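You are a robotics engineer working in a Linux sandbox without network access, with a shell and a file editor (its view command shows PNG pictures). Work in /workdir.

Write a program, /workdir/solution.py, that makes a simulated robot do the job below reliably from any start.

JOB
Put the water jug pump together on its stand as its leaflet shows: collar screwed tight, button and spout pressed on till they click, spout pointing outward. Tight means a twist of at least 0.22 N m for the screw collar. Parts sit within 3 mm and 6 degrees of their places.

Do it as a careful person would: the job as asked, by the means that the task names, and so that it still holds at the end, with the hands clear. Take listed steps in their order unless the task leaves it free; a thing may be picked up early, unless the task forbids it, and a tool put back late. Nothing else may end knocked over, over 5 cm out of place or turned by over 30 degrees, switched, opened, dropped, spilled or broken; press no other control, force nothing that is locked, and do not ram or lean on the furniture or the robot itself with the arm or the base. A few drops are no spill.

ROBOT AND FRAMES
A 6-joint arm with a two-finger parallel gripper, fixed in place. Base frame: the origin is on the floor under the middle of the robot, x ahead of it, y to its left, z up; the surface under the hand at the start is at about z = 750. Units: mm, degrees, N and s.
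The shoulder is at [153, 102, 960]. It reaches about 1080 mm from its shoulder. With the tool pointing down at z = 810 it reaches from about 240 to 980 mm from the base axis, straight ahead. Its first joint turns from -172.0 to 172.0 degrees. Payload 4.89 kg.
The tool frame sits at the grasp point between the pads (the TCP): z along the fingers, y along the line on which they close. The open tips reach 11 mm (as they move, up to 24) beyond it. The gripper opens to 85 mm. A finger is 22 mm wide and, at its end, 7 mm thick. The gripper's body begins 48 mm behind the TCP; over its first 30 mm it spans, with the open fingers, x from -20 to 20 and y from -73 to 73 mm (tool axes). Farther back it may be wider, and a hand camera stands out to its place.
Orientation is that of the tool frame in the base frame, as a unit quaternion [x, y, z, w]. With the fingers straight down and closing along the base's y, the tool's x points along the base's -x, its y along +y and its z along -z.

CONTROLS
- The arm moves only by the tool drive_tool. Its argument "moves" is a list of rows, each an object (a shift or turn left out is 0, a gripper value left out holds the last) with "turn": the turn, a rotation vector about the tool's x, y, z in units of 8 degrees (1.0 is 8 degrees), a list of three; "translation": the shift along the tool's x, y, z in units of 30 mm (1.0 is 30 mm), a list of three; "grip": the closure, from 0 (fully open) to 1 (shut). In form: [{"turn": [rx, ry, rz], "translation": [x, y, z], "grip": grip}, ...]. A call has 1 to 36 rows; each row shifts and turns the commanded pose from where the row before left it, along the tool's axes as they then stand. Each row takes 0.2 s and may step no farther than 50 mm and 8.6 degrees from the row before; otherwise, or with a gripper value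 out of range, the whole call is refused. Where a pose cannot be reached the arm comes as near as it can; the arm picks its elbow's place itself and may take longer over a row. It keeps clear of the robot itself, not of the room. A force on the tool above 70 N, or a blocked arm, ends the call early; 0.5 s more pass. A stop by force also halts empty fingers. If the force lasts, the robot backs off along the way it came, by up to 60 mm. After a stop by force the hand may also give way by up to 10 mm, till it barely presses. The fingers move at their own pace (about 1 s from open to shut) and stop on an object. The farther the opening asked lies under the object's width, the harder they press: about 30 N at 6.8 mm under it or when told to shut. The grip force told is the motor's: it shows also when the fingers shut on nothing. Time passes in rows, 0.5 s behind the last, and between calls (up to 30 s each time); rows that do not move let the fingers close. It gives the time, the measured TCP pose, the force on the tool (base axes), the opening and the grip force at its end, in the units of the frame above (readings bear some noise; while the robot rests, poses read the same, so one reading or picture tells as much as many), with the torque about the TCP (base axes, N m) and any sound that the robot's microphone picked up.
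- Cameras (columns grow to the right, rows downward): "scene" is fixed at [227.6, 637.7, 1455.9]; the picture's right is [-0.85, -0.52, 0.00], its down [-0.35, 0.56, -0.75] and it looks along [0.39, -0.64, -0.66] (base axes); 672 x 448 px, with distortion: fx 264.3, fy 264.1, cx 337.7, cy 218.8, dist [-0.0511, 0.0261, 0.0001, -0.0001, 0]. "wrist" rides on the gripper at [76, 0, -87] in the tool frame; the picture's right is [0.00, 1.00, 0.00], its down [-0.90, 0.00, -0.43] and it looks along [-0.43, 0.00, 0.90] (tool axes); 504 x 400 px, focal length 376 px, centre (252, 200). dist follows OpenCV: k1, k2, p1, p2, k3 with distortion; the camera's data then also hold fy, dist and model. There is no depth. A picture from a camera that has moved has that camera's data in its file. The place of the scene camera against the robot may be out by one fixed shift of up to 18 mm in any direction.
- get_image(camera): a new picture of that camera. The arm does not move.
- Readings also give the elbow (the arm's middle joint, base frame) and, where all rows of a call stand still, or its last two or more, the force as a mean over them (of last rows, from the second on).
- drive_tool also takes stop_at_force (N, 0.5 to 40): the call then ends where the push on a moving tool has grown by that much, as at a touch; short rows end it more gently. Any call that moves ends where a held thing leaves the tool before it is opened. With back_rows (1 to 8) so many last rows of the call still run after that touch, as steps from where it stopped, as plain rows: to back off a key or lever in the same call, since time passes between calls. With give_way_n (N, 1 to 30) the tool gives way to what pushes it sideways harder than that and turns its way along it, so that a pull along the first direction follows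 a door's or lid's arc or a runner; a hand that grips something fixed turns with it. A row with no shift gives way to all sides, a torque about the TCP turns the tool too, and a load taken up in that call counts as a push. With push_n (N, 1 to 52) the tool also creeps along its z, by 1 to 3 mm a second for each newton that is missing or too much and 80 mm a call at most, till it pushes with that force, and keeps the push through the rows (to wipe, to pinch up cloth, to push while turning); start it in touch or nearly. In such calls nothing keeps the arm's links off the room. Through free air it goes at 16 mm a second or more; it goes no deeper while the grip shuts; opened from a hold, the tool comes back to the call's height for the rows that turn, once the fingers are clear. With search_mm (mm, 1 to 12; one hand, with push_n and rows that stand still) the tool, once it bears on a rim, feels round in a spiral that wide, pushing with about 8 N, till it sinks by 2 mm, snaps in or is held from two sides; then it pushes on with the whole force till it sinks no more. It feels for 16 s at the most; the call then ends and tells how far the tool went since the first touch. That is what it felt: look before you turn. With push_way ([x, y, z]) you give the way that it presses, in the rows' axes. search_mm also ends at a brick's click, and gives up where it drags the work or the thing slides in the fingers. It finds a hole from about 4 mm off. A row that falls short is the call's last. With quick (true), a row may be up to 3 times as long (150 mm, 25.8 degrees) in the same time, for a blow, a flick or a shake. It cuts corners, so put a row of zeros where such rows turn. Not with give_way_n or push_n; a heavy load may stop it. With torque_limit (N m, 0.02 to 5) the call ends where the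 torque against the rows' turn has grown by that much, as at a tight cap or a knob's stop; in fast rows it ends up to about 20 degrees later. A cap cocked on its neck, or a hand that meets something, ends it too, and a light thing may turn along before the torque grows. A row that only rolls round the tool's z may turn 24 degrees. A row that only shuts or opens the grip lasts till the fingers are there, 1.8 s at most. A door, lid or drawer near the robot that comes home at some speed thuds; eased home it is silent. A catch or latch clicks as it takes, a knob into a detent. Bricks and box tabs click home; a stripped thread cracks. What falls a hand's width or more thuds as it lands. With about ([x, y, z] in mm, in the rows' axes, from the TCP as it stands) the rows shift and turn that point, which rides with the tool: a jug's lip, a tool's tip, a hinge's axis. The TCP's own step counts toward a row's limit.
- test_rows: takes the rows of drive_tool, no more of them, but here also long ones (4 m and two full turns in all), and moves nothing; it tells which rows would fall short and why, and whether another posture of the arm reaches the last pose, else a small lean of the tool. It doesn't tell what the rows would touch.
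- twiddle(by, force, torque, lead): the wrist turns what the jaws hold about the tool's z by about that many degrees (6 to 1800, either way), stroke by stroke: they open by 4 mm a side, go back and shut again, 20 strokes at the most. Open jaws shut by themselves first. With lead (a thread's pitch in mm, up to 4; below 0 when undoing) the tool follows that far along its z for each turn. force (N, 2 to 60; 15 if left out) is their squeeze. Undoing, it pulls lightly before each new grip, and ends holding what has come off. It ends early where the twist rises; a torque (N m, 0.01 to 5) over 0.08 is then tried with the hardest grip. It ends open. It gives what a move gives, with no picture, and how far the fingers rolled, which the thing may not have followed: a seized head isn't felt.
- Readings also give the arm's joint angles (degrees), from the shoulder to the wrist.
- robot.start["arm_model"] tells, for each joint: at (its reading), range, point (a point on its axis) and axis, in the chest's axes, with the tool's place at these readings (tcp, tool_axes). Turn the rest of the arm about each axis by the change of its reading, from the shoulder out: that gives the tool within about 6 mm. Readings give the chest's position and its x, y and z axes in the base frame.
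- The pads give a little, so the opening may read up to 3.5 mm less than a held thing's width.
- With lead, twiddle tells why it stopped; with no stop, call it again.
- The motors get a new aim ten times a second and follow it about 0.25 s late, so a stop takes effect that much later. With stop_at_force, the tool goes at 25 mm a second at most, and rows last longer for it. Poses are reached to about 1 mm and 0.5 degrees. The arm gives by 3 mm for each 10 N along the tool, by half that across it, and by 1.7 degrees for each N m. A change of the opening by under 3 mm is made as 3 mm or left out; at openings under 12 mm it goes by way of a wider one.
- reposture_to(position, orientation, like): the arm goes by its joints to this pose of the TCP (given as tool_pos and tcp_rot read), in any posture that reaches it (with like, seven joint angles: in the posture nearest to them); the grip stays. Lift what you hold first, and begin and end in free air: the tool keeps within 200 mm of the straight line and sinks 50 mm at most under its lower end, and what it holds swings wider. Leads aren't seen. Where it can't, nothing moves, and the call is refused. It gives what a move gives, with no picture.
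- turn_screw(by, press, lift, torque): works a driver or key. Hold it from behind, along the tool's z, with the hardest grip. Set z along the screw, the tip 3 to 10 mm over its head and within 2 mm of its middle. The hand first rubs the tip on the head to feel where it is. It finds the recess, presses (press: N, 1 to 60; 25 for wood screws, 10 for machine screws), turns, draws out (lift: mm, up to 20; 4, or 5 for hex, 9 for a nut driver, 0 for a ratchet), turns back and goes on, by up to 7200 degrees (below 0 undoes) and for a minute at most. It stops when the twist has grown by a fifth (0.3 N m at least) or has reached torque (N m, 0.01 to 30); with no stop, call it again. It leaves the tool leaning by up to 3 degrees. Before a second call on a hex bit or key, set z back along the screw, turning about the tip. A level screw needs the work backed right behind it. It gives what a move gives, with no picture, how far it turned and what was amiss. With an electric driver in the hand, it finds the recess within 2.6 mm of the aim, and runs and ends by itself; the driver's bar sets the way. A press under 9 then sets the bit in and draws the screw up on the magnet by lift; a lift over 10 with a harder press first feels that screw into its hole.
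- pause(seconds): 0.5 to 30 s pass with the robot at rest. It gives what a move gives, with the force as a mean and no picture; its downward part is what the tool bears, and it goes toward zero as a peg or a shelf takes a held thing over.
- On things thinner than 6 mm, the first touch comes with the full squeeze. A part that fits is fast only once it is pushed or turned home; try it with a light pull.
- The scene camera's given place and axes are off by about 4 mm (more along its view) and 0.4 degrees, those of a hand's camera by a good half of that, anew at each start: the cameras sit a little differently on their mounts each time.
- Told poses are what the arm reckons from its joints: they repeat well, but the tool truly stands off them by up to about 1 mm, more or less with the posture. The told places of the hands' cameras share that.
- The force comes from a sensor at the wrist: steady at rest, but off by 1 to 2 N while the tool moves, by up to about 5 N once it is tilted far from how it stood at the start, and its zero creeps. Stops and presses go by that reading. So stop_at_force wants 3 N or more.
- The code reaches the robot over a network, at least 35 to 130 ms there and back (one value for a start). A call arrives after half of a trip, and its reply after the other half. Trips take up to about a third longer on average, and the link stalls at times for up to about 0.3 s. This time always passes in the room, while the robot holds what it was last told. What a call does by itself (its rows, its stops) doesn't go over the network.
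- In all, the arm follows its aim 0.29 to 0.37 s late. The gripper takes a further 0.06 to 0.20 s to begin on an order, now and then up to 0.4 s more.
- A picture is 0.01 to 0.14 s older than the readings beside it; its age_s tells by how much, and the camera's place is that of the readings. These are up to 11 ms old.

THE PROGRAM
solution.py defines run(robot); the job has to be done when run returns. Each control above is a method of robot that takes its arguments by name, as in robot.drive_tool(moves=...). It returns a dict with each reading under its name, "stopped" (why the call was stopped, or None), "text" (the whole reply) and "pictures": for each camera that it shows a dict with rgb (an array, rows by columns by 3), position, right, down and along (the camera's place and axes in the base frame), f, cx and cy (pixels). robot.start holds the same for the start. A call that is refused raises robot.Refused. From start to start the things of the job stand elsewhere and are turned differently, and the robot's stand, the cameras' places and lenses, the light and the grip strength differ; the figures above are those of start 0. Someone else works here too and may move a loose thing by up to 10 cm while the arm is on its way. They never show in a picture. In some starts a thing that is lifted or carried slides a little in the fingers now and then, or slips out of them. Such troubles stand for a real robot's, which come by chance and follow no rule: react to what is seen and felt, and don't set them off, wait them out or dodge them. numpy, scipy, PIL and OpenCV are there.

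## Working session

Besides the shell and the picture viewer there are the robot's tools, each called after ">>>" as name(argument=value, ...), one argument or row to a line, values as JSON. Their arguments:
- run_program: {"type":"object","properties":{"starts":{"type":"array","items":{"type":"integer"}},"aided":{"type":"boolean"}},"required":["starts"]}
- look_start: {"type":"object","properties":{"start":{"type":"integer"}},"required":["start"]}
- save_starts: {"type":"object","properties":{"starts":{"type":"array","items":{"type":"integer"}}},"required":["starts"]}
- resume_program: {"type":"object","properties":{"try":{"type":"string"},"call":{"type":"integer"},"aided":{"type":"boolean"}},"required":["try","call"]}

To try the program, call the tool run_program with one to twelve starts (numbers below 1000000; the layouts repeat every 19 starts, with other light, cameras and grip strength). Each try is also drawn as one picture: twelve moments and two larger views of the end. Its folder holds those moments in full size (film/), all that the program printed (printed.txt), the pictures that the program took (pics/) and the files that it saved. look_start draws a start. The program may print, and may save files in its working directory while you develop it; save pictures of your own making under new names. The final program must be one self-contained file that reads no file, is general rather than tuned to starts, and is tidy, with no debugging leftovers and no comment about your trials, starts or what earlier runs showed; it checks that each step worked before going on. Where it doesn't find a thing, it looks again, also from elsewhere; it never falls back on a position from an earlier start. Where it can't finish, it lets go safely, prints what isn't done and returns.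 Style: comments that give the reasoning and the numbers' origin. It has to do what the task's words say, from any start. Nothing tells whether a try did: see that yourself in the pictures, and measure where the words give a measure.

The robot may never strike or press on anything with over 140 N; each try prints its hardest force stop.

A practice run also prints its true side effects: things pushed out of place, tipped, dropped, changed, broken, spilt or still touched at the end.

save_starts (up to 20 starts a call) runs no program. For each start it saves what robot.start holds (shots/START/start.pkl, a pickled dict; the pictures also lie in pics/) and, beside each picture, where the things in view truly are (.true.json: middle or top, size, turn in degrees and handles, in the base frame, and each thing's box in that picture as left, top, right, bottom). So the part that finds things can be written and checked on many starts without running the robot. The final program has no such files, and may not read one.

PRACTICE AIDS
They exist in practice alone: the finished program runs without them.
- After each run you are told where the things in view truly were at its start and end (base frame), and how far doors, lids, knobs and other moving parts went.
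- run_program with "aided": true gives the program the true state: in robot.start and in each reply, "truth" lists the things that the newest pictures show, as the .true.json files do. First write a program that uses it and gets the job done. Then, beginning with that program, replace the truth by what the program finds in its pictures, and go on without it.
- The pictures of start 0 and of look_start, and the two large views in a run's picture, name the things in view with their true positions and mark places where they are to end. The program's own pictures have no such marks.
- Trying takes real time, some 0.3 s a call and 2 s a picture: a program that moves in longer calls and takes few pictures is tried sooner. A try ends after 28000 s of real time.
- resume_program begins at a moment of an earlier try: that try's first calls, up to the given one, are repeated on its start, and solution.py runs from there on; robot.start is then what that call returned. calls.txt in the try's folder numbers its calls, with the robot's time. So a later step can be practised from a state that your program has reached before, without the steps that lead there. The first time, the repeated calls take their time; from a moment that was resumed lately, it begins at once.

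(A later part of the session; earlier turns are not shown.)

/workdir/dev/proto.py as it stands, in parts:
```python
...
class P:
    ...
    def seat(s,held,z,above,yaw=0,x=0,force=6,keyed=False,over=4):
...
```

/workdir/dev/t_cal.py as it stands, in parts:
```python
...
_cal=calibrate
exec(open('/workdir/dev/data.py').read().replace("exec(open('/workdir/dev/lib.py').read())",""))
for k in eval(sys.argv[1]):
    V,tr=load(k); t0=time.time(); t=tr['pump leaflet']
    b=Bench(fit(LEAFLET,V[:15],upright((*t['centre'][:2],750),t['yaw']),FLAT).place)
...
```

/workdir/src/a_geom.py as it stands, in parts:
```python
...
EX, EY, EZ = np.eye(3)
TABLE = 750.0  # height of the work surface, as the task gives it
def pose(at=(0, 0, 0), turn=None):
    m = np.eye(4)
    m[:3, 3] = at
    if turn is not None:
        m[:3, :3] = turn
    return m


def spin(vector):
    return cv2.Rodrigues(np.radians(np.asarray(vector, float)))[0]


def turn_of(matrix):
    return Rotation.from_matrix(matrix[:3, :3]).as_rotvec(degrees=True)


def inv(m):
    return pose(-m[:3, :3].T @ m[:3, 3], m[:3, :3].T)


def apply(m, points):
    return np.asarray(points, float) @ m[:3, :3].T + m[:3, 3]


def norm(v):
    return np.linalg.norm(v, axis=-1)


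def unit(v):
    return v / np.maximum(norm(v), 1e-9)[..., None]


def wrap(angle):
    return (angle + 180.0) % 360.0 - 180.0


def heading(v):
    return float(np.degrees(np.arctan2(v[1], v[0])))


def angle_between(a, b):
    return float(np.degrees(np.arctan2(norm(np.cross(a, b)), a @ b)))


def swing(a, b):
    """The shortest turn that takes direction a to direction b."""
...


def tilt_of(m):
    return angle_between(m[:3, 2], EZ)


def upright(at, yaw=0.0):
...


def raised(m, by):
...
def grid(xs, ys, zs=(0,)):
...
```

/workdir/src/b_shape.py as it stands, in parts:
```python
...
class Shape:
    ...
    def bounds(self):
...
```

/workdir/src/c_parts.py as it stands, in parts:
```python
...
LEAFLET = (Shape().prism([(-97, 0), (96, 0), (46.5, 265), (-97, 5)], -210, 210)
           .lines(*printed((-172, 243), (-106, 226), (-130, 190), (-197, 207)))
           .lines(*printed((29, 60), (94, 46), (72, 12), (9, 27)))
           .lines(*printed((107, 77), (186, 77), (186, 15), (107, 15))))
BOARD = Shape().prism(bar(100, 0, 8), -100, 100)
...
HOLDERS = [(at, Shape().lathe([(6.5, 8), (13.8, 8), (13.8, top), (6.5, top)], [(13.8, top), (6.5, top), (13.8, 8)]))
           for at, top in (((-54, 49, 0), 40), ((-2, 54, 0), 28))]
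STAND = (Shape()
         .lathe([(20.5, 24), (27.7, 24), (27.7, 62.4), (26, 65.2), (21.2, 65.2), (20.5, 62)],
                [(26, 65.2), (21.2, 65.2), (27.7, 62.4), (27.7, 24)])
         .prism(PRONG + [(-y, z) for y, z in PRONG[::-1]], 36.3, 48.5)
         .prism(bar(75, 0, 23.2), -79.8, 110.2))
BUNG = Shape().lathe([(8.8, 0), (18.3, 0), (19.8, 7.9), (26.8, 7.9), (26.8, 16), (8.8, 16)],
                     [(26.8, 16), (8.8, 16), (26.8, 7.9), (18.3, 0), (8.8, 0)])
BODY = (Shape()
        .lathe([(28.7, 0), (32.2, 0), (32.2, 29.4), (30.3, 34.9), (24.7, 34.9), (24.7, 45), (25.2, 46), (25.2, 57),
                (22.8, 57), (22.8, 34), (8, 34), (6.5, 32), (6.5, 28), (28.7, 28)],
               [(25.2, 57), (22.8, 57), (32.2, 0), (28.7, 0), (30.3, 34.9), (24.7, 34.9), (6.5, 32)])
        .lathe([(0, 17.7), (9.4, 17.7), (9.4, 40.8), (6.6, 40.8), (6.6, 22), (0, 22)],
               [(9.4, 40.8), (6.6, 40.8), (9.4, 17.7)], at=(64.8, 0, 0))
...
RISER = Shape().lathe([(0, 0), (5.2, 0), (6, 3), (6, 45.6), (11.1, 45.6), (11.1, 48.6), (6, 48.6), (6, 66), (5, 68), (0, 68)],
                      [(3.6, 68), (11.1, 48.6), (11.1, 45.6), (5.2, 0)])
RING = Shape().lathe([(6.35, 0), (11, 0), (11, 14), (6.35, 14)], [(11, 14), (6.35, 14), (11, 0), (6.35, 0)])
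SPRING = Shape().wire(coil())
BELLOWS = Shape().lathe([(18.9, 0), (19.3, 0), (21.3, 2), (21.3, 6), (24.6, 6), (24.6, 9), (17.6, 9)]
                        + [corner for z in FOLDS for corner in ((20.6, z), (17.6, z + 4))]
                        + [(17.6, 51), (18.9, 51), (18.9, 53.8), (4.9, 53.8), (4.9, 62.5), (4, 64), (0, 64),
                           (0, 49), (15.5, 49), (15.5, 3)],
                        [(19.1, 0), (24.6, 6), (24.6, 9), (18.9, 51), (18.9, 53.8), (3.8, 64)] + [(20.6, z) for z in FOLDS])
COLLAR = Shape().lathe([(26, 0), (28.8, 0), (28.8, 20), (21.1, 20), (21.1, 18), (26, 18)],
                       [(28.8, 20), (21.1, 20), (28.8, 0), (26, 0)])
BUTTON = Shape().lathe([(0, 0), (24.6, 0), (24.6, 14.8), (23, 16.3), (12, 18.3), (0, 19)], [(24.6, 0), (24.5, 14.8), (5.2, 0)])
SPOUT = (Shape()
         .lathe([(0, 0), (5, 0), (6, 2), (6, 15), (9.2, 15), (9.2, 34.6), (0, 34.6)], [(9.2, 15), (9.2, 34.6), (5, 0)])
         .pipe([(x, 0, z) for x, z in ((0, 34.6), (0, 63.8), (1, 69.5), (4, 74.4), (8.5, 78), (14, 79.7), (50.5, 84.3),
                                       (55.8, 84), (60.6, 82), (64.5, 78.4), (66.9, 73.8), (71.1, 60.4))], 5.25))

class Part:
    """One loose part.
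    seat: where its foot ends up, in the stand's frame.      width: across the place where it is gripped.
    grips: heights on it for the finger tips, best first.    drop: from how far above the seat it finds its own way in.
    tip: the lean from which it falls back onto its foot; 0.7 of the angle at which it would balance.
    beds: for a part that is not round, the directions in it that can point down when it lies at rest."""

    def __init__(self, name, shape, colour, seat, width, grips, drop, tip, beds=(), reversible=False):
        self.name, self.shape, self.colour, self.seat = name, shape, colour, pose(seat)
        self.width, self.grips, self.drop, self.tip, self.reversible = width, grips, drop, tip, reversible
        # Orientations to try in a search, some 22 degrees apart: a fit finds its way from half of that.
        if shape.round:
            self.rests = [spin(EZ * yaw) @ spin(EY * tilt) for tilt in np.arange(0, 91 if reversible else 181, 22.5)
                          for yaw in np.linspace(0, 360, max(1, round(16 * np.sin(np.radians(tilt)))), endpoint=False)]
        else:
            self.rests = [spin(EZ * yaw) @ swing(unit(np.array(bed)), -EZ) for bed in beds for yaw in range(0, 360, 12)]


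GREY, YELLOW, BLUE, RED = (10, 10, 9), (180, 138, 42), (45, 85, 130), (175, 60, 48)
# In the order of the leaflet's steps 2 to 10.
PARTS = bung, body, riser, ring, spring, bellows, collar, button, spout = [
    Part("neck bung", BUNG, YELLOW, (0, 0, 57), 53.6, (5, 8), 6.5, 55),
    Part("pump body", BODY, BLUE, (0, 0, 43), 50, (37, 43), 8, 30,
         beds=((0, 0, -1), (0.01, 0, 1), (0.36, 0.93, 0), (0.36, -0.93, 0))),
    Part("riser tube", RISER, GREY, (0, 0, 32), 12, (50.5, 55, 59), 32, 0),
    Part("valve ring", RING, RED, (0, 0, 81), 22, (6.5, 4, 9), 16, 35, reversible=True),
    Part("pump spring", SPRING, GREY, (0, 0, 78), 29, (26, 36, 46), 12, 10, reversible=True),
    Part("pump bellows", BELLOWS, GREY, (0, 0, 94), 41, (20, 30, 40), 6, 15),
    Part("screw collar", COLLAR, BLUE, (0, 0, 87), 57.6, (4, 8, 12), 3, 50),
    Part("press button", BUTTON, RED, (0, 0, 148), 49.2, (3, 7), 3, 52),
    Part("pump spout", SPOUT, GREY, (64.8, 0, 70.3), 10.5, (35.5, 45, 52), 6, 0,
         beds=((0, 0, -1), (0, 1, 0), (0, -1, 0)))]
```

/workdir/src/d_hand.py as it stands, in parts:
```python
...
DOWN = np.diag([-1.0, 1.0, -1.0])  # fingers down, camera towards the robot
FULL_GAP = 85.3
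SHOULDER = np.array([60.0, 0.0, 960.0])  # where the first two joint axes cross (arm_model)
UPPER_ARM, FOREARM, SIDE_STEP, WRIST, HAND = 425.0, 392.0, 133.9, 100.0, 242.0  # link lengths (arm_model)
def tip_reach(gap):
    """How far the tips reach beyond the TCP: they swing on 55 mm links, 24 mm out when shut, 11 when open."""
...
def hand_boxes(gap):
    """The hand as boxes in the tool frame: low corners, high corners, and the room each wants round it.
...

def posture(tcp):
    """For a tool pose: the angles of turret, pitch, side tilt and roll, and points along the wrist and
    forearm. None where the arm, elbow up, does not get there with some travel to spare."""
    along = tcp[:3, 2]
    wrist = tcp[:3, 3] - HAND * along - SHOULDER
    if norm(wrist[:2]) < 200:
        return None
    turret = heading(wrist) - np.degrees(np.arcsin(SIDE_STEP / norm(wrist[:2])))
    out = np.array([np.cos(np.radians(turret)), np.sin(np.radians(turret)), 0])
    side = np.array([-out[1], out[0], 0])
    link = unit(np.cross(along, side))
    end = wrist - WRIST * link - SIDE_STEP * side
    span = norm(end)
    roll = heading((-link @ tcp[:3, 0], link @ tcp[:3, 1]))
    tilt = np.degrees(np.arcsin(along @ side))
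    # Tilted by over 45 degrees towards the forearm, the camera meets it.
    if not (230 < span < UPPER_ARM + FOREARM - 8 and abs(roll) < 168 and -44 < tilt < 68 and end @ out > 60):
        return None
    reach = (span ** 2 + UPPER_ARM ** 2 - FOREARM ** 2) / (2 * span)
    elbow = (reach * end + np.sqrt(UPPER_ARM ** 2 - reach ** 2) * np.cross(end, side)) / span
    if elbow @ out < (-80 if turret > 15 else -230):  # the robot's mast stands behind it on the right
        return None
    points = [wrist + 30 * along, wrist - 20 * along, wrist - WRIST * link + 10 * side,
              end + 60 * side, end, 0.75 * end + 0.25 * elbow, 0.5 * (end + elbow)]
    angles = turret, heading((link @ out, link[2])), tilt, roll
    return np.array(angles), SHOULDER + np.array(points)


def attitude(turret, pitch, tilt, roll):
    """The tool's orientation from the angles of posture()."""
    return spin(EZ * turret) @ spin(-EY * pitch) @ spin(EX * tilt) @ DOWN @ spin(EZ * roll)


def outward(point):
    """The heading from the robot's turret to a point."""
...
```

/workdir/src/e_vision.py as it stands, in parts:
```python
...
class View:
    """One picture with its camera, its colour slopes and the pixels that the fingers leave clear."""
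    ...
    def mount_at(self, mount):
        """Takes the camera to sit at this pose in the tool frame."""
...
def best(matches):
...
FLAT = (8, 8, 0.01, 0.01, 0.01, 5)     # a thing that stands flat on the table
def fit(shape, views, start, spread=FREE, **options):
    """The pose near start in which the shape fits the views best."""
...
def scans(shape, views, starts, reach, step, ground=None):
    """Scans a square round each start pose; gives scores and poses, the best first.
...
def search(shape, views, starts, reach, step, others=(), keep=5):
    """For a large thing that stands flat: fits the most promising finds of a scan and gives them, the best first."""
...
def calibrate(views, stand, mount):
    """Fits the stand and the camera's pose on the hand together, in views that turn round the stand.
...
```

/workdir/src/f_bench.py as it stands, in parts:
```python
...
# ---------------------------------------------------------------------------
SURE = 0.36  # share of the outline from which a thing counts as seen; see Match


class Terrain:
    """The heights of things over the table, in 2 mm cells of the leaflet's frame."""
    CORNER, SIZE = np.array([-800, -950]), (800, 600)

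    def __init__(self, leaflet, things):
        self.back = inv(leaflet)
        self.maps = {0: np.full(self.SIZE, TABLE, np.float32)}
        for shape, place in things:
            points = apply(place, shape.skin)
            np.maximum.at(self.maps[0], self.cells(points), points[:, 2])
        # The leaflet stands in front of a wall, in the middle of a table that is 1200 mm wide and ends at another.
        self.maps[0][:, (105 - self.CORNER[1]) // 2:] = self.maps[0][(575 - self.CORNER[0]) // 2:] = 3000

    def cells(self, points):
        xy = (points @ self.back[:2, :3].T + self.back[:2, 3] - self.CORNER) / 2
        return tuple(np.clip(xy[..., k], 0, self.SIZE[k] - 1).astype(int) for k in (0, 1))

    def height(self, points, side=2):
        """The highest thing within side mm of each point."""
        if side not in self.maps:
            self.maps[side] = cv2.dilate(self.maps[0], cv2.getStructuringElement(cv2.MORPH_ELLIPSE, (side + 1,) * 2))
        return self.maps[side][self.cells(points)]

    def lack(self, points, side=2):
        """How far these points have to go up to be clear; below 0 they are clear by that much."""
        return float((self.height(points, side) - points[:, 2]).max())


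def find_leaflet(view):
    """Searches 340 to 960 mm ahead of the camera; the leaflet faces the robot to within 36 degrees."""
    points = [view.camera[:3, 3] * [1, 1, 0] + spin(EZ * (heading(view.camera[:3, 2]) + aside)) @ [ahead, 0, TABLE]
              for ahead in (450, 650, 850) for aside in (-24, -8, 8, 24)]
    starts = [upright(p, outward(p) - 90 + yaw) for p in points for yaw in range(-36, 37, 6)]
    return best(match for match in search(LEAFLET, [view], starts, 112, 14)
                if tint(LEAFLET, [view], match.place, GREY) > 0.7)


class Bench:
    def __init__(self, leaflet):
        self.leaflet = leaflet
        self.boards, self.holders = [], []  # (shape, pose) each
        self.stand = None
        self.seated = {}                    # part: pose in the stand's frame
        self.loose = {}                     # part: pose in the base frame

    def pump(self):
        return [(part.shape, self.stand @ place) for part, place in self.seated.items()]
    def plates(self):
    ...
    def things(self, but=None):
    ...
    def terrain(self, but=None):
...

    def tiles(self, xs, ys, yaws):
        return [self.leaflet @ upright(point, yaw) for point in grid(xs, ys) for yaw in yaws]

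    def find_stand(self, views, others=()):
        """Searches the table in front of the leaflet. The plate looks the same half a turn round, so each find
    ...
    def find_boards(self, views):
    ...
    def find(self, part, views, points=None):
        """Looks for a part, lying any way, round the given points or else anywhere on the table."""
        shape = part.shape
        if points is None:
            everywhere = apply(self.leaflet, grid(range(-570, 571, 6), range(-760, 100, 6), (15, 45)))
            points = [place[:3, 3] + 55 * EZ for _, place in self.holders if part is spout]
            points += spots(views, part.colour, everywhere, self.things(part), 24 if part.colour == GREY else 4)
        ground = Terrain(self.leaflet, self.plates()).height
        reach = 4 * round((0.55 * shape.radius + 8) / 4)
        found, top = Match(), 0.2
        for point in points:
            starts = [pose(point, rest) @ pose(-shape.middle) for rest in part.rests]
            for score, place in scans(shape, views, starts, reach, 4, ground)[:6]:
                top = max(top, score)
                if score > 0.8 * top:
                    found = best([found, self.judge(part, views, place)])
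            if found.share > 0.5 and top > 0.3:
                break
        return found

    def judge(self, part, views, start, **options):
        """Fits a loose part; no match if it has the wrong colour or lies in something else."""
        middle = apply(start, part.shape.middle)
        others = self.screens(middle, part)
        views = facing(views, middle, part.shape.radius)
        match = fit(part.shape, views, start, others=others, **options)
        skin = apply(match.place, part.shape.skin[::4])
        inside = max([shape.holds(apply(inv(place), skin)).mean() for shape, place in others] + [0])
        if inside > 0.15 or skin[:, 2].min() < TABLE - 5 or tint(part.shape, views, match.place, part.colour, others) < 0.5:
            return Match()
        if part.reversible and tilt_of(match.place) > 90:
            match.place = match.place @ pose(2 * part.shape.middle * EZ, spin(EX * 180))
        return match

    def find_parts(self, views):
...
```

```bash
cd /workdir && python3 - <<'E'
p='src/c_parts.py'; s=open(p).read()
a=s.index('class Part:')
s=s[:a].rstrip('\n')+'''


class Part:
    """One loose part.
    seat: where its foot ends up, in the stand's frame.      host: the part that guides it there.
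    pinches: heights on its axis to grip it at, best first.  drop: from how high it finds its own way to the seat.
    proud: how far above the seat it rests until it is screwed or pressed home.
    tip: the lean from which it falls back onto its foot; 0.7 of the angle at which it would balance.
    beds: for a part that is not round, the directions in it that can point down when it lies at rest."""

    def __init__(self, name, shape, colour, seat, host, pinches, drop, tip, proud=0, beds=(), reversible=False):
        self.name, self.shape, self.colour, self.seat, self.host = name, shape, colour, pose(seat), host
        self.pinches, self.drop, self.tip, self.proud, self.reversible = pinches, drop, tip, proud, reversible
        self.beds = [unit(np.array(bed, float)) for bed in beds or ((0, 0, -1), (1, 0, 0))]
        # Orientations to try in a search, some 22 degrees apart: a fit finds its way from half of that.
        if shape.round:
            self.rests = [spin(EZ * yaw) @ spin(EY * tilt) for tilt in np.arange(0, 91 if reversible else 181, 22.5)
                          for yaw in np.linspace(0, 360, max(1, round(16 * np.sin(np.radians(tilt)))), endpoint=False)]
        else:
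            self.rests = [spin(EZ * yaw) @ swing(bed, -EZ) for bed in self.beds for yaw in range(0, 360, 12)]


GREY, YELLOW, BLUE, RED = (10, 10, 9), (180, 138, 42), (45, 85, 130), (175, 60, 48)
bung = Part("neck bung", BUNG, YELLOW, (0, 0, 57), None, (9, 12), 6.5, 55)
body = Part("pump body", BODY, BLUE, (0, 0, 43), None, (41, 47, 15), 8, 30,
            beds=((0, 0, -1), (0.36, 0.93, 0), (0.36, -0.93, 0), (0.01, 0, 1)))
riser = Part("riser tube", RISER, GREY, (0, 0, 32), body, (55, 59, 63), 32, 0)
ring = Part("valve ring", RING, RED, (0, 0, 81), riser, (10.5, 8), 16, 35, reversible=True)
spring = Part("pump spring", SPRING, GREY, (0, 0, 78), ring, (33, 42, 51), 12, 10, reversible=True)
bellows = Part("pump bellows", BELLOWS, GREY, (0, 0, 94), body, (24, 34, 44), 6, 15)
collar = Part("screw collar", COLLAR, BLUE, (0, 0, 87), body, (8, 12), 3, 50, proud=8)
button = Part("press button", BUTTON, RED, (0, 0, 148), bellows, (7, 10), 3, 52, proud=1.5)
spout = Part("pump spout", SPOUT, GREY, (64.8, 0, 69.3), body, (39.7, 49, 56), 6, 0, proud=1.5,
             beds=((0, 0, -1), (0, 1, 0), (0, -1, 0)))
PARTS = [bung, body, riser, ring, spring, bellows, collar, button, spout]  # the leaflet's steps 2 to 10
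'''
open(p,'w').write(s)

p='src/f_bench.py'; s=open(p).read()
a=s.index('class Terrain'); b=s.index('def find_leaflet')
s=s[:a]+'''class Terrain:
    """The heights of things over the table, in 2 mm cells of the leaflet's frame."""
    CORNER, SIZE = np.array([-800, -950]), (800, 600)

    def __init__(self, leaflet, things):
        self.back, self.maps = inv(leaflet), {}
        self.tops = np.full(self.SIZE, TABLE, np.float32)
        for shape, place in things:
            self.add(apply(place, shape.skin))

    def add(self, points):
        np.maximum.at(self.tops, self.cells(points), points[:, 2])

    def cells(self, points):
        xy = (points @ self.back[:2, :3].T + self.back[:2, 3] - self.CORNER) / 2
        return tuple(np.clip(xy[..., k], 0, self.SIZE[k] - 1).astype(int) for k in (0, 1))

    def height(self, points, side=2):
        """The highest thing within side mm of each point."""
        if side not in self.maps:
            tops = cv2.dilate(self.tops, cv2.getStructuringElement(cv2.MORPH_ELLIPSE, (side + 1,) * 2))
            # A wall stands 115 mm or more behind the leaflet's middle, and another 600 mm to its right.
            tops[:, (100 - self.CORNER[1]) // 2:] = tops[(570 - self.CORNER[0]) // 2:] = np.inf
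            self.maps[side] = tops
        return self.maps[side][self.cells(points)]

    def lack(self, points, side=2):
        """How far these points have to go up to be clear; below 0 they are clear by that much."""
        return float((self.height(points, side) - points[:, 2]).max())


'''+s[b:]
s=s.replace('''        ground = Terrain(self.leaflet, self.plates()).height
''','''        beds = Terrain(self.leaflet, self.plates())
''').replace('''scans(shape, views, starts, reach, 4, ground)[:6]''','''scans(shape, views, starts, reach, 4, lambda p: beds.tops[beds.cells(p)])[:6]''')
s=s.replace('''        if part.reversible and tilt_of(match.place) > 90:
            match.place = match.place @ pose(2 * part.shape.middle * EZ, spin(EX * 180))
        return match
''','''        if part.reversible and tilt_of(match.place) > 90:
            match.place = flipped(part, match.place)
        return match
''')
s=s.replace('''class Bench:
''','''def flipped(part, place):
    """The same place for a part that may go in either way up, with its ends changed over."""
    return place @ pose(2 * part.shape.middle * EZ, spin(EX * 180))


class Bench:
''')
s=s.replace('''    def tiles(self''','''    def goal(self, part):
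        """Where a part comes to rest: upright, and in line with its host where it enters that."""
        place = raised(part.seat, part.proud)
        if part.host:
            mouth = np.array([*part.seat[:2, 3], part.host.shape.bounds[1, 2] if part.host is not body else 40])
            place[:2, 3] = apply(self.seated[part.host], mouth)[:2]
        return self.stand @ place

    def follow_stand(self, views, others=()):
        """Measures the stand anew, with a search if it is no longer where it was. Gives how far it has gone."""
        others = self.pump() + list(others)
        match = fit(STAND, views, self.stand, FLAT, reaches=(5, 3, 2, 2), others=others)
        if match.share < 0.5:
            starts = [self.stand @ upright((0, 0, 0), yaw) for yaw in range(-30, 31, 5)]
            for near in search(STAND, views, starts, 120, 6, others[len(self.seated):], keep=3):
                pump = [(part.shape, near.place @ place) for part, place in self.seated.items()]
                match = best([match, fit(STAND, views, near.place, FLAT, others=pump + others[len(pump):])])
        if match.share < SURE:
            raise Trouble("the stand is not in sight")
        gone = norm(apply(match.place, grid((-50, 50), (0,))) - apply(self.stand, grid((-50, 50), (0,)))).max()
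        self.stand = match.place
        return gone

    def tiles(self''')
s=s.replace('''SURE = 0.36''','''SURE = 0.36''').replace('''class Terrain:''','''class Trouble(Exception):
    """A step did not go as planned; the job looks again and tries anew."""


class Terrain:''')
open(p,'w').write(s)
E
cat > src/g_plan.py <<'E'


# ---------------------------------------------------------------------------
# Planning: how to hold a part, and how to get about without touching anything.
# ---------------------------------------------------------------------------
RELEASE = 8       # the fingers let go by opening this much
STAND_OFF = 60    # a grasp is approached, and left, from this far back along the fingers
JOINT = 45 * unit(grid((-1, 0, 1), (-1, 0, 1), (-1, 0)))  # the lower half of a wrist joint's housing


@lru_cache(maxsize=None)
def hand_points(gap):
    """Points all over the fingers, and all over the rest of the hand."""
    groups = [], []
    for low, high, room in zip(*hand_boxes(gap)):
        points = grid(*[np.linspace(a, b, int((b - a) / (2 + 2 * room)) + 2) for a, b in zip(low, high)])
        groups[int(room > 1)].append(points[((points == low) | (points == high)).any(1)])
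    return [np.concatenate(group) for group in groups]


def hand_lack(terrain, tcp, gap, side=2):
    """How far the hand has to go up to be clear; its bulky parts are known less well and get more room."""
    fingers, rest = hand_points(round(gap))
    return max(terrain.lack(apply(tcp, fingers), side) + 0.5, terrain.lack(apply(tcp, rest), max(side, 8)) + 6)


def strain(terrain, tcp):
    """A cost for the arm's posture: infinite where it does not get there or would touch something."""
    stance = posture(tcp)
    if stance is None or terrain.lack((stance[1][:, None] + JOINT).reshape(-1, 3), 20) > -10:
        return np.inf
    return abs(stance[0][3]) / 120 + angle_between(tcp[:3, 2], -EZ) / 12


def route(terrain, start, goal, gap, load, floor):
    """Poses from over start to over goal: an arc round the turret, pulled in if need be to pass the leaflet,
    that rises and falls once and keeps hand and load (points in the tool frame) 20 mm off all things."""
    ends = np.array([start[:3, 3], goal[:3, 3]]) - SHOULDER
    radii, angles = norm(ends[:, :2]), [posture(tcp, lenient=True)[0] for tcp in (start, goal)]
    count = int(max(norm(ends[1] - ends[0]) / 25, np.abs(angles[1] - angles[0]).max() / 8)) + 2
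    found = []
    for side, pull in [(side, pull) for side in (20, 8) for pull in (0, 80, 160, 240, 320)]:
        if found and (side < 20 or pull > min(found, key=lambda pair: pair[0])[0] * 3):
            break
        path, heights = [], []
        for share in np.linspace(0, 1, count):
            radius = max(np.interp(share, (0, 1), radii) - pull * np.sin(np.pi * share), min(450, *radii))
            about = spin(EZ * (heading(ends[0]) + share * wrap(heading(ends[1]) - heading(ends[0]))))
            tcp = pose(SHOULDER + about @ [radius, 0, np.interp(share, (0, 1), ends[:, 2])],
                       attitude(*(angles[0] + share * (angles[1] - angles[0]))))
            points = apply(tcp, np.r_[load, hand_points(round(gap))[0][::7]])
            lack = max(hand_lack(terrain, tcp, gap, side), terrain.lack(points, side)) + side
            path.append(tcp)
            heights.append(tcp[2, 3] + max(0, lack, floor - points[:, 2].min()))
        heights = np.maximum(heights, np.maximum(np.r_[heights[1:], 0], np.r_[0, heights[:-1]]))
        heights = np.minimum(np.maximum.accumulate(heights), np.maximum.accumulate(heights[::-1])[::-1])
        if heights.max() < TABLE + 600:
            path = [raised(tcp, z - tcp[2, 3]) for tcp, z in zip(path, heights)]
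            if all(strain(terrain, tcp) < np.inf for tcp in path[1:]):
                found.append((heights.max() - max(start[2, 3], goal[2, 3]) + pull / 3, path))
    if not found:
        raise Trouble("no free way")
    return min(found, key=lambda pair: pair[0])[1]


class Grip:
    """A part in the fingers: its pose in the tool frame, and its width there."""

    def __init__(self, part, held, width, cost=0.0):
        self.part, self.held, self.width, self.cost = part, held, width, cost

    @property
    def points(self):
        return apply(self.held, self.part.shape.skin[::3])

    def clashes(self, gap):
        """Whether the hand, opened so far, meets the part on its way in."""
        low, high, room = hand_boxes(gap)
        low[:, 2] = -np.inf
        points = self.points[:, None]
        return bool(((points > low - room[:, None]) & (points < high + room[:, None])).all(2).any())


@lru_cache(maxsize=None)
def grips(part):
    """All ways to pinch a part across its axis, the fingers slanting to that axis by up to 135 degrees."""
    found = []
    for rank, height in enumerate(part.pinches):
        for slant in (0, 10, 20, 30, 45, 60, 90, 120, 135, -10, -20, -30, -45, -60, -90, -120, -135):
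            for yaw in (0,) if part.shape.round else range(0, 360, 15):
                # The pinch lies 4 mm inside the pads' ends; with a slant, as far inside their leading corner.
                inside = np.array([-7 * np.clip(1.5 * np.sin(np.radians(2 * slant)), -1, 1), 0, -4])
                tips = pose(EZ * height, spin(EZ * yaw) @ spin(EY * slant) @ DOWN) @ pose(-inside)
                skin = apply(inv(tips), part.shape.skin)
                under = skin[(np.abs(skin[:, 0]) < 11) & (np.abs(skin[:, 2] + 19) < 19), 1]
                pinched = skin[norm((skin - inside)[:, ::2]) < 5, 1]
                if len(pinched) and np.abs(under).max() < np.ptp(pinched) / 2 + 1:
                    width = 2 * np.abs(under).max()
                    grip = Grip(part, pose(EZ * tip_reach(width)) @ inv(tips), width, rank + abs(slant) / 15)
                    if not grip.clashes(width + 3) and not grip.clashes(width + 14):
                        found.append(grip)
    return found


def delivery(grip, goal, terrain, near=None):
    """The best way to bring a held part to its goal: a cost, the tool's pose with the part there, and how far
    above that it has to be let go so that the fingers can open. None if there is no way."""
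    part, found = grip.part, []
    for yaw in range(0, 360, 15) if part.shape.round else (0,):
        if near is None or not part.shape.round:
            tcp = goal @ upright((0, 0, 0), yaw) @ inv(grip.held)
        else:  # counted from the part's present turn, so that it need not turn at all
            now = near @ grip.held
            tcp = pose(goal[:3, 3], spin(EZ * yaw) @ swing(now[:3, 2], EZ) @ now[:3, :3]) @ inv(grip.held)
        if tcp[2, 2] < -0.5 and posture(tcp):
            lift = max(0, *(hand_lack(terrain, tcp, grip.width + more) for more in (0, RELEASE)))
            if lift <= part.drop:
                cost = lift / 4 + max(strain(terrain, raised(tcp, up)) for up in (0, 120))
                if near is not None and norm((tcp - near)[:2, 3]) < 40:
                    cost += norm(turn_of(inv(near) @ tcp)) / 5
                found.append((cost, tcp, lift))
    return min((way for way in found if way[0] < np.inf), key=lambda way: way[0], default=None)


def rest_for(grip):
    """How to set down a part that can't be delivered as it is held: a cost, and the tool's orientation.
    Upright if it can stand and the hand, leaning by 50 degrees at most, gets it near enough to that; else lying."""
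    part, found = grip.part, []
    for rank, bed in enumerate(part.beds[:3]):
        down = grip.held[:3, :3] @ bed
        if rank and part.shape.round:  # it lies as well on any side, so take the one that faces away from the hand
            axis = grip.held[:3, 2]
            down = unit(EZ - axis[2] * axis + 1e-3 * grip.held[:3, 0])
        lean = angle_between(down, EZ)
        spare = (part.tip if rank == 0 else 12) if part.tip or rank else -90
        if lean - spare <= 50:
            eased = spin(unit(np.cross(down, EZ)) * max(0, lean - 45)) @ down
            found.append((10 + 10 * bool(rank) + lean / 30, swing(eased, -EZ + 1e-6 * EX) if lean > 179 else DOWN @ swing(eased, EZ)))
    return min(found, key=lambda pair: pair[0], default=None)


def grasp(part, place, goal, terrain, near=None):
    """The best way to take a part from its place: the grip, the tool's pose and how far to open.
    One from which it can go straight to its goal is preferred to one that needs a second grasp."""
    places = [place] + [flipped(part, place)] * (part.reversible and tilt_of(place) > 60)
    if part.shape.round:  # turned about its axis, starting from where the fingers close level
        level = [heading(place[:3, 2]) if tilt_of(place) > 5 else outward(place[:3, 3]) for place in places]
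        places = [pose(place[:3, 3], spin(EZ * bearing) @ spin(EY * tilt_of(place) * (tilt_of(place) > 5)) @ spin(EZ * yaw))
                  for place, bearing in zip(places, level) for yaw in range(0, 360, 15)]
    options = []
    for grip in grips(part):
        for tcp in (place @ inv(grip.held) for place in places):
            if tcp[2, 2] < -0.6 and abs(tcp[2, 1]) < 0.45:
                turn = 0 if near is None else norm(turn_of(inv(near) @ tcp)) / 20
                options.append((grip.cost + 6 * abs(tcp[2, 1]) + turn, grip, tcp))
    onward, choice, least = {}, None, np.inf
    for cost, grip, tcp in sorted(options, key=lambda option: option[0]):
        if cost >= least:
            break
        if not posture(tcp) or hand_lack(terrain, tcp, grip.width) > 0:
            continue
        # Wide open and with 6 mm to spare all round is best; less is accepted at a cost.
        room = next(((min(grip.width + more, FULL_GAP), rank) for rank, (more, side) in enumerate(((20, 6), (14, 4), (10, 2)))
                     if hand_lack(terrain, tcp, min(grip.width + more, FULL_GAP), side) <= 0), None)
        if room is None:
            continue
        cost += 1.5 * room[1] + max(strain(terrain, raised(tcp @ pose(-EZ * back), up))
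                                    for back, up in ((0, 0), (0, 70), (STAND_OFF, 70)))
        if cost < least:
            if grip not in onward:
                onward[grip] = (delivery(grip, goal, terrain) or rest_for(grip) or (np.inf,))[0]
            if cost + onward[grip] < least:
                choice, least = (grip, tcp, room[0]), cost + onward[grip]
    if choice is None:
        raise Trouble("no way to grip the " + part.name)
    return choice


def sight(terrain, mount, point, distance, turn):
    """A tool pose from which the camera sees a point, a little above the picture's middle and so over the fingers."""
    for more, aside, lean in [(more, aside, lean) for more in (0, 50, 100) for aside in (0, -25, 25)
                              for lean in (0, 10, -10, 20, -20, 30, 40)]:
        turned = pose(point, spin(EZ * outward(point)) @ spin(-EY * lean) @ spin(EZ * (turn + aside)) @ DOWN)
        tcp = turned @ pose(-apply(mount, (distance + more) * unit(np.array([0, -0.1, 1]))))
        if hand_lack(terrain, tcp, FULL_GAP, 20) < -20 and max(strain(terrain, raised(tcp, up)) for up in (0, 40)) < np.inf:
            return tcp
    raise Trouble("no place to look from")
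E
git mv 2>/dev/null; mv src/g_arm.py src/h_arm.py
python3 - <<'E'
p='/workdir/src/d_hand.py'; s=open(p).read()
a=s.index('def posture'); b=s.index('def attitude')
s=s[:a]+'''def posture(tcp, lenient=False):
    """For a tool pose: the angles of turret, pitch, side tilt and roll, and points along the wrist and
    forearm. Unless lenient, None where the arm, elbow up, does not get there with some travel to spare."""
    along = tcp[:3, 2]
    wrist = tcp[:3, 3] - HAND * along - SHOULDER
    turret = heading(wrist) - np.degrees(np.arcsin(SIDE_STEP / max(norm(wrist[:2]), SIDE_STEP)))
    out = np.array([np.cos(np.radians(turret)), np.sin(np.radians(turret)), 0])
    side = np.array([-out[1], out[0], 0])
    link = unit(np.cross(along, side))
    end = wrist - WRIST * link - SIDE_STEP * side
    span = norm(end)
    reach = (span ** 2 + UPPER_ARM ** 2 - FOREARM ** 2) / (2 * span)
    elbow = (reach * end + np.sqrt(max(UPPER_ARM ** 2 - reach ** 2, 0)) * np.cross(end, side)) / span
    roll = heading((-link @ tcp[:3, 0], link @ tcp[:3, 1]))
    tilt = np.degrees(np.arcsin(along @ side))
    # Tilted by over 45 degrees towards the forearm, the camera meets it; the robot's mast stands behind it on the right.
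    if not lenient and not (230 < span < UPPER_ARM + FOREARM - 8 and abs(roll) < 168 and -44 < tilt < 68
                            and norm(wrist[:2]) > 200 and end @ out > 60 and elbow @ out > (-80 if turret > 15 else -230)):
        return None
    points = [wrist + 30 * along, wrist - 20 * along, wrist - WRIST * link + 10 * side,
              end + 60 * side, end, 0.75 * end + 0.25 * elbow, 0.5 * (end + elbow)]
    return np.array([turret, heading((link @ out, link[2])), tilt, roll]), SHOULDER + np.array(points)


'''+s[b:]
open(p,'w').write(s)
E
cat > dev/data.py <<'E'
exec(open('/workdir/dev/lib.py').read())
MOUNT=pose((77.05,-0.15,-86.25),np.array([[0,1,0],[-0.9024,0,-0.4309],[-0.4309,0,0.9024]]).T)
def load(k):
    d=glob.glob('/workdir/runs/02[23]_start%d'%(38+k))[0]
    L=pickle.load(open(d+'/log.pkl','rb')); truth={}
    for e in L[::-1]:
        for t in e[3]: truth.setdefault(t['name'],t)
    return [View(e[1],e[2],MOUNT,MOUNT) for e in L],truth
def err(part,place,t):
    c=apply(place,part.shape.middle); return '%s %.0f,%.0f t%d/%d'%(part.name.split()[1][:4],norm((c-t['centre'])[:2]),(c-t['centre'])[2],tilt_of(place),t['tilt'])
def bench(k,views=True):
    V,tr=load(k) if views else ([],None); lf,st,mount,bo,ho,lo=pickle.load(open('/workdir/cache/bench%d.pkl'%k,'rb'))
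    b=Bench(lf); b.stand=st; b.boards=[(BOARD,p) for p in bo[:2]]; b.holders=[(HOLDERS[0 if t else 1][1],p) for t,p in ho[:2]]
    b.loose={p:lo[p.name] for p in PARTS if p.name in lo}
    for v in V: v.mount_at(mount)
    return b,V,tr
E
mkdir -p cache; cat > dev/t_find.py <<'E'
exec(open('/workdir/dev/data.py').read())
for k in eval(sys.argv[1]):
    V,tr=load(k); t0=time.time(); t=tr['pump leaflet']
    b=Bench(fit(LEAFLET,V[:15],upright((*t['centre'][:2],750),t['yaw']),FLAT).place)
    S=V[5:15]; m2=b.find_stand(V[15:16]); sh,b.stand,mount=calibrate(V[15:],m2.place,MOUNT)
    for v in V: v.mount_at(mount)
    t2=time.time(); b.find_boards(S); t3=time.time()
    out=[]
    for part in (body, collar, bung, button, ring, spout, bellows, spring, riser):
        m=b.find(part,S)
        if m.share>SURE: b.loose[part]=m.place
        out.append((err(part,m.place,tr[part.name]) if m.count and part.name in tr else part.name+' NONE')+' %.2f'%m.share)
    print(k,'%.2f'%sh,len(b.boards),' | '.join(out),'times %.0f %.0f'%(t3-t2,time.time()-t3),flush=True)
    pickle.dump((b.leaflet,b.stand,mount,[p for _,p in b.boards],[(int(s.bounds[1,2])>35,p) for s,p in b.holders],{p.name:T for p,T in b.loose.items()}),open('/workdir/cache/bench%d.pkl'%k,'wb'))
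E
(OMP_NUM_THREADS=1 python3 dev/t_find.py "range(0,10)" > /tmp/a.txt 2>&1 &  OMP_NUM_THREADS=1 python3 dev/t_find.py "range(10,19)" > /tmp/b.txt 2>&1; wait); cat /tmp/a.txt /tmp/b.txt
```

```text
0 0.79 2 body 1,1 t5/10 0.41 | coll 1,1 t12/12 0.58 | bung 1,2 t12/16 0.68 | butt 1,3 t0/0 0.79 | ring 1,1 t3/0 0.69 | spou 1,-1 t1/2 0.65 | bell 1,2 t0/0 0.53 | spri 1,2 t0/0 0.54 | tube 5,6 t22/0 0.54 times 4 20
1 0.73 2 body 1,3 t0/0 0.62 | coll 1,2 t10/9 0.71 | bung 0,2 t0/0 0.74 | butt 0,3 t0/0 0.86 | ring 1,2 t3/0 0.88 | spou 1,-1 t2/2 0.69 | bell 1,3 t0/0 0.61 | spri 1,4 t1/0 0.48 | tube 1,3 t0/0 0.68 times 3 15
2 0.78 2 body 1,2 t9/10 0.67 | coll 0,2 t1/0 0.82 | bung 1,2 t1/0 0.77 | butt 0,2 t1/0 0.82 | ring 0,2 t0/0 0.83 | spou 1,0 t1/2 0.65 | bell 0,2 t0/0 0.53 | spri 1,1 t1/0 0.50 | tube 1,2 t0/0 0.70 times 3 17
3 0.77 2 body 1,2 t0/0 0.72 | coll 1,2 t12/11 0.75 | bung 1,1 t25/25 0.86 | butt 1,2 t1/0 0.88 | ring 1,2 t1/0 0.80 | spou 1,-1 t2/2 0.70 | bell 1,3 t1/0 0.62 | spri 2,0 t0/0 0.60 | tube 1,2 t0/0 0.71 times 3 11
4 0.76 2 body 1,2 t9/9 0.69 | coll 1,3 t1/0 0.81 | bung 1,2 t1/0 0.81 | butt 1,2 t0/0 0.89 | ring 1,3 t1/0 0.88 | spou 1,1 t1/2 0.63 | bell 1,3 t0/0 0.57 | spri 1,1 t1/0 0.53 | tube 1,3 t0/0 0.57 times 4 16
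5 0.74 2 body 1,3 t0/0 0.62 | coll 1,1 t1/0 0.80 | bung 1,1 t1/0 0.83 | butt 0,2 t1/0 0.81 | ring 1,2 t0/0 0.89 | spou 1,-0 t2/2 0.68 | bell 1,3 t0/0 0.52 | spri 1,4 t0/0 0.53 | tube 1,3 t0/0 0.71 times 3 13
6 0.80 2 body 0,3 t0/0 0.68 | coll 0,2 t1/0 0.79 | bung 1,2 t2/0 0.81 | butt 0,1 t4/0 0.90 | ring 1,3 t0/0 0.85 | spou 0,-0 t2/2 0.69 | bell 0,2 t0/0 0.60 | spri 2,1 t1/0 0.59 | tube 1,3 t0/0 0.68 times 4 14
7 0.72 2 body 1,2 t8/9 0.61 | coll 0,2 t5/9 0.79 | bung 1,2 t1/0 0.77 | butt 0,1 t2/0 0.84 | ring 1,2 t1/0 0.81 | spou 0,-1 t1/2 0.65 | bell 1,2 t0/0 0.54 | spri 1,3 t0/0 0.43 | tube 0,3 t0/0 0.59 times 3 12
8 0.77 2 body 1,3 t1/0 0.55 | coll 1,3 t1/0 0.77 | bung 1,2 t3/0 0.76 | butt 1,3 t2/0 0.74 | ring 1,1 t1/0 0.78 | spou 1,-0 t2/2 0.66 | bell 1,3 t0/0 0.50 | spri 2,-0 t0/0 0.53 | tube 2,2 t0/0 0.63 times 3 17
9 0.29 2 body 3,2 t0/0 0.73 | coll 4,0 t2/0 0.79 | bung 5,3 t0/0 0.80 | butt 4,2 t2/0 0.74 | ring 4,2 t35/34 0.69 | spou 4,1 t2/2 0.61 | bell 6,1 t94/96 0.59 | spri 4,1 t0/0 0.57 | tube 4,1 t0/0 0.56 times 3 14
10 0.73 2 body 0,4 t0/0 0.62 | coll 1,-0 t14/16 0.79 | bung 1,1 t0/0 0.78 | butt 1,2 t19/19 0.79 | ring 1,1 t4/0 0.70 | spou 1,1 t2/2 0.58 | bell 0,1 t0/0 0.59 | spri 0,3 t0/0 0.46 | tube 1,3 t0/0 0.63 times 3 12
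11 0.76 2 body 1,3 t0/0 0.73 | coll 1,2 t8/10 0.78 | bung 1,2 t0/0 0.81 | butt 1,2 t1/0 0.88 | ring 1,2 t0/0 0.88 | spou 1,-1 t2/2 0.68 | bell 0,2 t0/0 0.55 | spri 2,2 t1/0 0.57 | tube 1,2 t0/0 0.56 times 3 11
12 0.80 2 body 1,1 t0/0 0.71 | coll 1,1 t1/0 0.77 | bung 1,2 t17/16 0.76 | butt 1,2 t1/0 0.82 | ring 2,3 t2/0 0.76 | spou 2,-1 t1/2 0.66 | bell 2,2 t0/0 0.58 | spri 2,-2 t0/0 0.56 | tube 1,2 t1/0 0.65 times 3 7
13 0.77 2 body 1,4 t0/0 0.63 | coll 1,1 t0/0 0.70 | bung 1,2 t23/22 0.70 | butt 1,2 t2/0 0.87 | ring 1,1 t3/0 0.92 | spou 0,-1 t2/2 0.68 | bell 1,2 t0/0 0.69 | spri 1,-0 t1/0 0.58 | tube 2,4 t0/0 0.59 times 3 10
14 0.78 2 body 1,3 t0/0 0.65 | coll 1,-2 t1/0 0.84 | bung 0,1 t1/0 0.82 | butt 1,2 t2/0 0.87 | ring 1,3 t1/0 0.85 | spou 0,-1 t2/2 0.69 | bell 0,1 t0/0 0.64 | spri 1,2 t1/0 0.53 | tube 1,2 t1/0 0.78 times 3 7
15 0.78 2 body 1,0 t10/10 0.76 | coll 0,2 t0/0 0.80 | bung 1,2 t1/0 0.80 | butt 1,2 t2/0 0.85 | ring 1,3 t0/0 0.87 | spou 1,-1 t2/2 0.59 | bell 1,2 t0/0 0.55 | spri 0,1 t1/0 0.56 | tube 1,4 t0/0 0.68 times 3 16
16 0.79 2 body 1,3 t0/0 0.69 | coll 2,2 t7/9 0.81 | bung 2,1 t2/0 0.82 | butt 1,3 t1/0 0.79 | ring 1,3 t1/0 0.89 | spou 1,-1 t1/2 0.68 | bell 1,2 t0/0 0.63 | spri 1,-1 t0/0 0.57 | tube 2,3 t1/0 0.55 times 3 13
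17 0.71 2 body 1,2 t7/8 0.52 | coll 2,3 t10/11 0.70 | bung 1,1 t2/0 0.69 | butt 1,2 t2/0 0.83 | ring 0,2 t0/0 0.78 | spou 1,-0 t1/2 0.57 | bell 1,3 t0/0 0.45 | spri 7,1 t15/0 0.43 | tube 0,2 t1/0 0.58 times 3 22
18 0.74 2 body 1,3 t0/0 0.57 | coll 0,1 t1/0 0.69 | bung 1,3 t0/0 0.75 | butt 1,2 t0/0 0.83 | ring 0,2 t27/29 0.74 | spou 1,-1 t2/2 0.55 | bell 18,0 t6/68 0.29 | spri 1,2 t0/0 0.43 | tube 0,1 t1/0 0.74 times 3 23
```

```bash
cd /workdir && grep -l "^stroke" runs/*/printed.txt; cut -c1-230 runs/015_start14/printed.txt | grep -v "^ *\[(" | head -70; cut -c1-260 runs/018_start14/printed.txt
```

```text
runs/014_start14/printed.txt
runs/015_start14/printed.txt
begin [655.6  98.2 873.2] F [-1.3, -0.7, 7.5] T [0.1, 0.05, -0.01] gap 58.9 32.1 None ['mean force: [-1.4, -0.32, 6.82]']
grip [654.7  97.8 865.7] F [-0.1, 0.0, 0.4] T [-0.01, 0.03, -0.02] gap 58.9 27.4 None ['mean force: [-0.17, -0.08, 0.47]']
stroke [654.7  97.9 864.4] F [-0.2, -0.1, 6.1] T [0.03, 0.12, 0.03] gap 58.9 27.0 None []
   yaw -92.43108544385278
grip [654.4  97.6 864.4] F [0.0, 0.0, 0.5] T [-0.02, 0.01, 0.0] gap 58.9 32.5 None ['mean force: [-0.05, -0.22, 0.43]']
stroke [654.6  97.5 862.8] F [0.1, -0.5, 3.1] T [0.04, 0.01, 0.04] gap 58.9 32.0 None []
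   yaw -91.78298078665489
grip [654.8  97.9 863.9] F [-0.2, -0.1, 1.2] T [-0.01, 0.0, -0.01] gap 58.9 26.7 None ['mean force: [-0.23, -0.29, 0.91]']
stroke [655.1  97.6 862.6] F [-0.1, -0.3, 3.5] T [-0.07, -0.1, 0.03] gap 58.9 26.0 None []
   yaw -92.26884779805555
grip [654.2  98.  864.1] F [-0.2, -0.2, 1.4] T [0.02, -0.01, -0.01] gap 58.9 26.4 None ['mean force: [0.08, -0.4, 0.83]']
stroke [653.6  97.5 862.8] F [0.1, -0.5, 3.3] T [0.05, -0.09, 0.03] gap 58.9 26.5 None []
   yaw -91.94484747825733
grip [654.9  98.6 864. ] F [-0.3, -0.7, 0.3] T [0.06, -0.03, -0.01] gap 58.9 32.6 None ['mean force: [-0.04, -0.49, 0.5]']
stroke [655.1  98.1 862.4] F [-0.7, -1.3, 3.2] T [0.1, -0.12, 0.07] gap 58.9 32.2 None []
   yaw -92.106825163399
grip [654.2  98.2 864. ] F [-0.1, -0.4, 0.5] T [0.05, 0.0, -0.01] gap 58.9 27.1 None ['mean force: [-0.14, -0.35, 0.37]']
stroke [653.6  98.3 863.7] F [-4.8, 0.2, 1.0] T [0.06, 0.03, -0.22] gap 58.9 26.4 stopped in row 3: the torque grew by the amount asked; the commanded pose is now the measured one []
   yaw 81.2393391233457
step [654.8  98.2 863.5] F [-1.5, 0.1, 0.6] T [0.08, 0.01, -0.05] gap 58.9 27.0 None []
   yaw 80.59430040632925
step [654.9  98.2 863.5] F [0.1, -0.4, 0.2] T [0.11, 0.0, 0.0] gap 58.9 26.4 None []
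   yaw 78.55514056755182
step [655.3  98.  863.6] F [1.7, -1.0, 0.3] T [0.01, -0.17, 0.24] gap 58.9 27.0 None []
   yaw 76.92594994354995
step [655.4  98.  863.5] F [0.2, -1.2, 0.1] T [0.08, -0.05, 0.39] gap 58.9 26.5 None []
   yaw 75.13740536314454
step [655.5  98.1 863.5] F [-0.1, -0.6, 0.4] T [0.1, -0.1, 0.45] gap 58.9 26.5 None []
   yaw 73.41929801035522
step [655.5  97.8 863.6] F [0.3, -0.1, 0.3] T [0.0, -0.02, 0.4] gap 58.4 32.4 None []
   yaw 71.03544990264332
step [655.5  97.9 863.6] F [0.0, -0.4, 0.0] T [0.05, -0.02, 0.36] gap 58.4 31.7 None []
   yaw 69.06429005445847
step [655.6  97.9 863.6] F [0.6, -0.6, 0.3] T [0.07, 0.04, 0.44] gap 58.0 30.6 None []
   yaw 67.31649082887031
step [655.4  97.7 863.7] F [2.4, -2.1, 0.6] T [0.08, 0.0, 0.64] gap 58.0 31.1 None []
   yaw 65.66324563795916
step [655.6  98.  863.6] F [1.1, -0.5, 0.6] T [0.08, 0.04, 0.74] gap 58.0 30.8 None []
   yaw 63.85296064280736
step [655.5  97.8 863.6] F [1.7, -1.9, 0.3] T [-0.03, -0.09, 0.85] gap 58.0 30.7 None []
   yaw 61.848918042845625
step [655.5  97.8 863.6] F [2.8, 0.4, 0.3] T [0.07, -0.07, 0.99] gap 58.0 30.5 None []
   yaw 60.100589529022656
begin [ 671.3 -166.9  822.8] F [-0.4, 0.0, 0.5] T [0.01, -0.05, 0.0] gap 33.5 0.1 None []
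pump spout [ 670.27 -165.94  762.11] 1.7551359503536401 0.6875556007207508
at [ 670.1 -167.9  822.7] F [0.0, -0.1, 0.3] T [0.0, 0.02, -0.01] gap 34.4 0.0 None []
grip [ 670.2 -167.8  823.1] F [-0.2, 0.4, 2.9] T [-0.02, 0.03, 0.0] gap 10.4 22.1 None ['mean force: [-0.06, 0.18, 1.83]']
lifted [ 668.9 -167.4 1001. ] F [-0.1, 0.7, 0.0] T [-0.08, 0.01, -0.02] gap 10.4 22.0 None []
inhand [ 1.79  0.05 -0.45] [ 0.03 -2.52  0.77] 0.4754974173979421
    [([670.0, -199.0, 987.0], -88.0, 2), ([655.0, 99.0, 876.0], -77.0, 0), ([652.0, 78.0, 822.0], -97.0, 0), ([652.0, 84.0, 790.0], -96.0, 0)]
seat [645.4  31.5 877.8] F [0.3, -1.0, 1.1] T [-0.13, 0.06, 0.0] gap 10.4 22.2 stopped in row 10: the force on the tool changed by as much as was asked; the commanded pose now lies on the row's line, as far along as the tool got []
part z 66.44141536449251 xy [66.39 -0.92]
    [([642.0, 0.0, 862.0], -95.0, 3), ([654.0, 96.0, 877.0], -77.0, 3), ([651.0, 78.0, 822.0], -97.0, 3), ([652.0, 84.0, 790.0], -96.0, 0)]
push2 [645.6  31.5 877.7] F [-0.1, -1.6, 1.8] T [-0.17, 0.05, -0.01] gap 10.4 21.7 None ['mean force: [-0.03, -2.03, 1.77]']
66.21141931351042
    [([642.0, 0.0, 862.0], -96.0, 3), ([653.0, 96.0, 877.0], -76.0, 3), ([651.0, 78.0, 822.0], -97.0, 3), ([652.0, 84.0, 790.0], -96.0, 0)]
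push4 [645.9  31.7 877.7] F [-0.4, -3.9, 3.0] T [-0.28, 0.03, -0.02] gap 10.4 21.9 None ['mean force: [-0.21, -3.7, 3.18]']
66.21117075736299
    [([642.0, 0.0, 862.0], -96.0, 3), ([654.0, 96.0, 877.0], -76.0, 3), ([651.0, 78.0, 822.0], -97.0, 3), ([652.0, 84.0, 790.0], -96.0, 0)]
push8 [645.9  31.2 877.3] F [0.0, -3.6, 7.3] T [0.09, 0.04, -0.01] gap 10.4 22.3 None ['mean force: [-0.35, -3.89, 6.84]']
65.81474892008885
    [([643.0, 0.0, 862.0], -95.0, 4), ([653.0, 96.0, 877.0], -76.0, 4), ([651.0, 78.0, 822.0], -97.0, 4), ([652.0, 84.0, 790.0], -96.0, 0)]
push12 [646.4  31.4 877.3] F [-1.2, -4.6, 11.3] T [0.05, 0.11, 0.02] gap 10.4 21.9 None ['mean force: [-1.41, -4.75, 10.92]']
65.81368957255961
    [([643.0, 0.0, 862.0], -95.0, 4), ([654.0, 96.0, 877.0], -76.0, 4), ([651.0, 78.0, 822.0], -96.0, 4), ([652.0, 84.0, 790.0], -96.0, 0)]
push16 [646.1  30.9 876.6] F [-1.1, -7.2, 15.7] T [0.11, 0.12, 0.01] gap 10.4 21.8 None ['mean force: [-0.54, -6.17, 14.81]']
65.11474892008891
    [([643.0, 0.0, 861.0], -95.0, 4), ([653.0, 95.0, 878.0], -76.0, 4), ([651.0, 78.0, 822.0], -96.0, 4), ([652.0, 84.0, 790.0], -96.0, 0)]
push20 [646.1  30.  875. ] F [-1.8, -9.7, 20.0] T [0.0, 0.09, -0.01] gap 10.4 22.4 None ['mean force: [-1.7, -8.64, 18.37]', 'heard: snap']
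63.514425946326014
    [([643.0, -2.0, 859.0], -95.0, 4), ([653.0, 94.0, 878.0], -76.0, 5), ([651.0, 77.0, 822.0], -96.0, 5), ([652.0, 84.0, 790.0], -96.0, 0)]
open [646.1  30.1 875.6] F [0.4, -0.1, 0.2] T [0.0, 0.06, -0.01] gap 24.0 0.1 None ['mean force: [0.27, 0.04, 0.54]']
TRUE {'name': 'pump spout', 'centre': [642.0, 2.0, 866.0], 'size': [84.0, 18.0, 87.0], 'yaw': -96.0, 'tilt': 0, 'foot_top_z': [822.0, 909.0]}
    [([642.0, 2.0, 866.0], -96.0, 0), ([654.0, 99.0, 876.0], -77.0, 0), ([651.0, 78.0, 821.0], -97.0, 0), ([652.0, 84.0, 790.0], -96.0, 0)]
```

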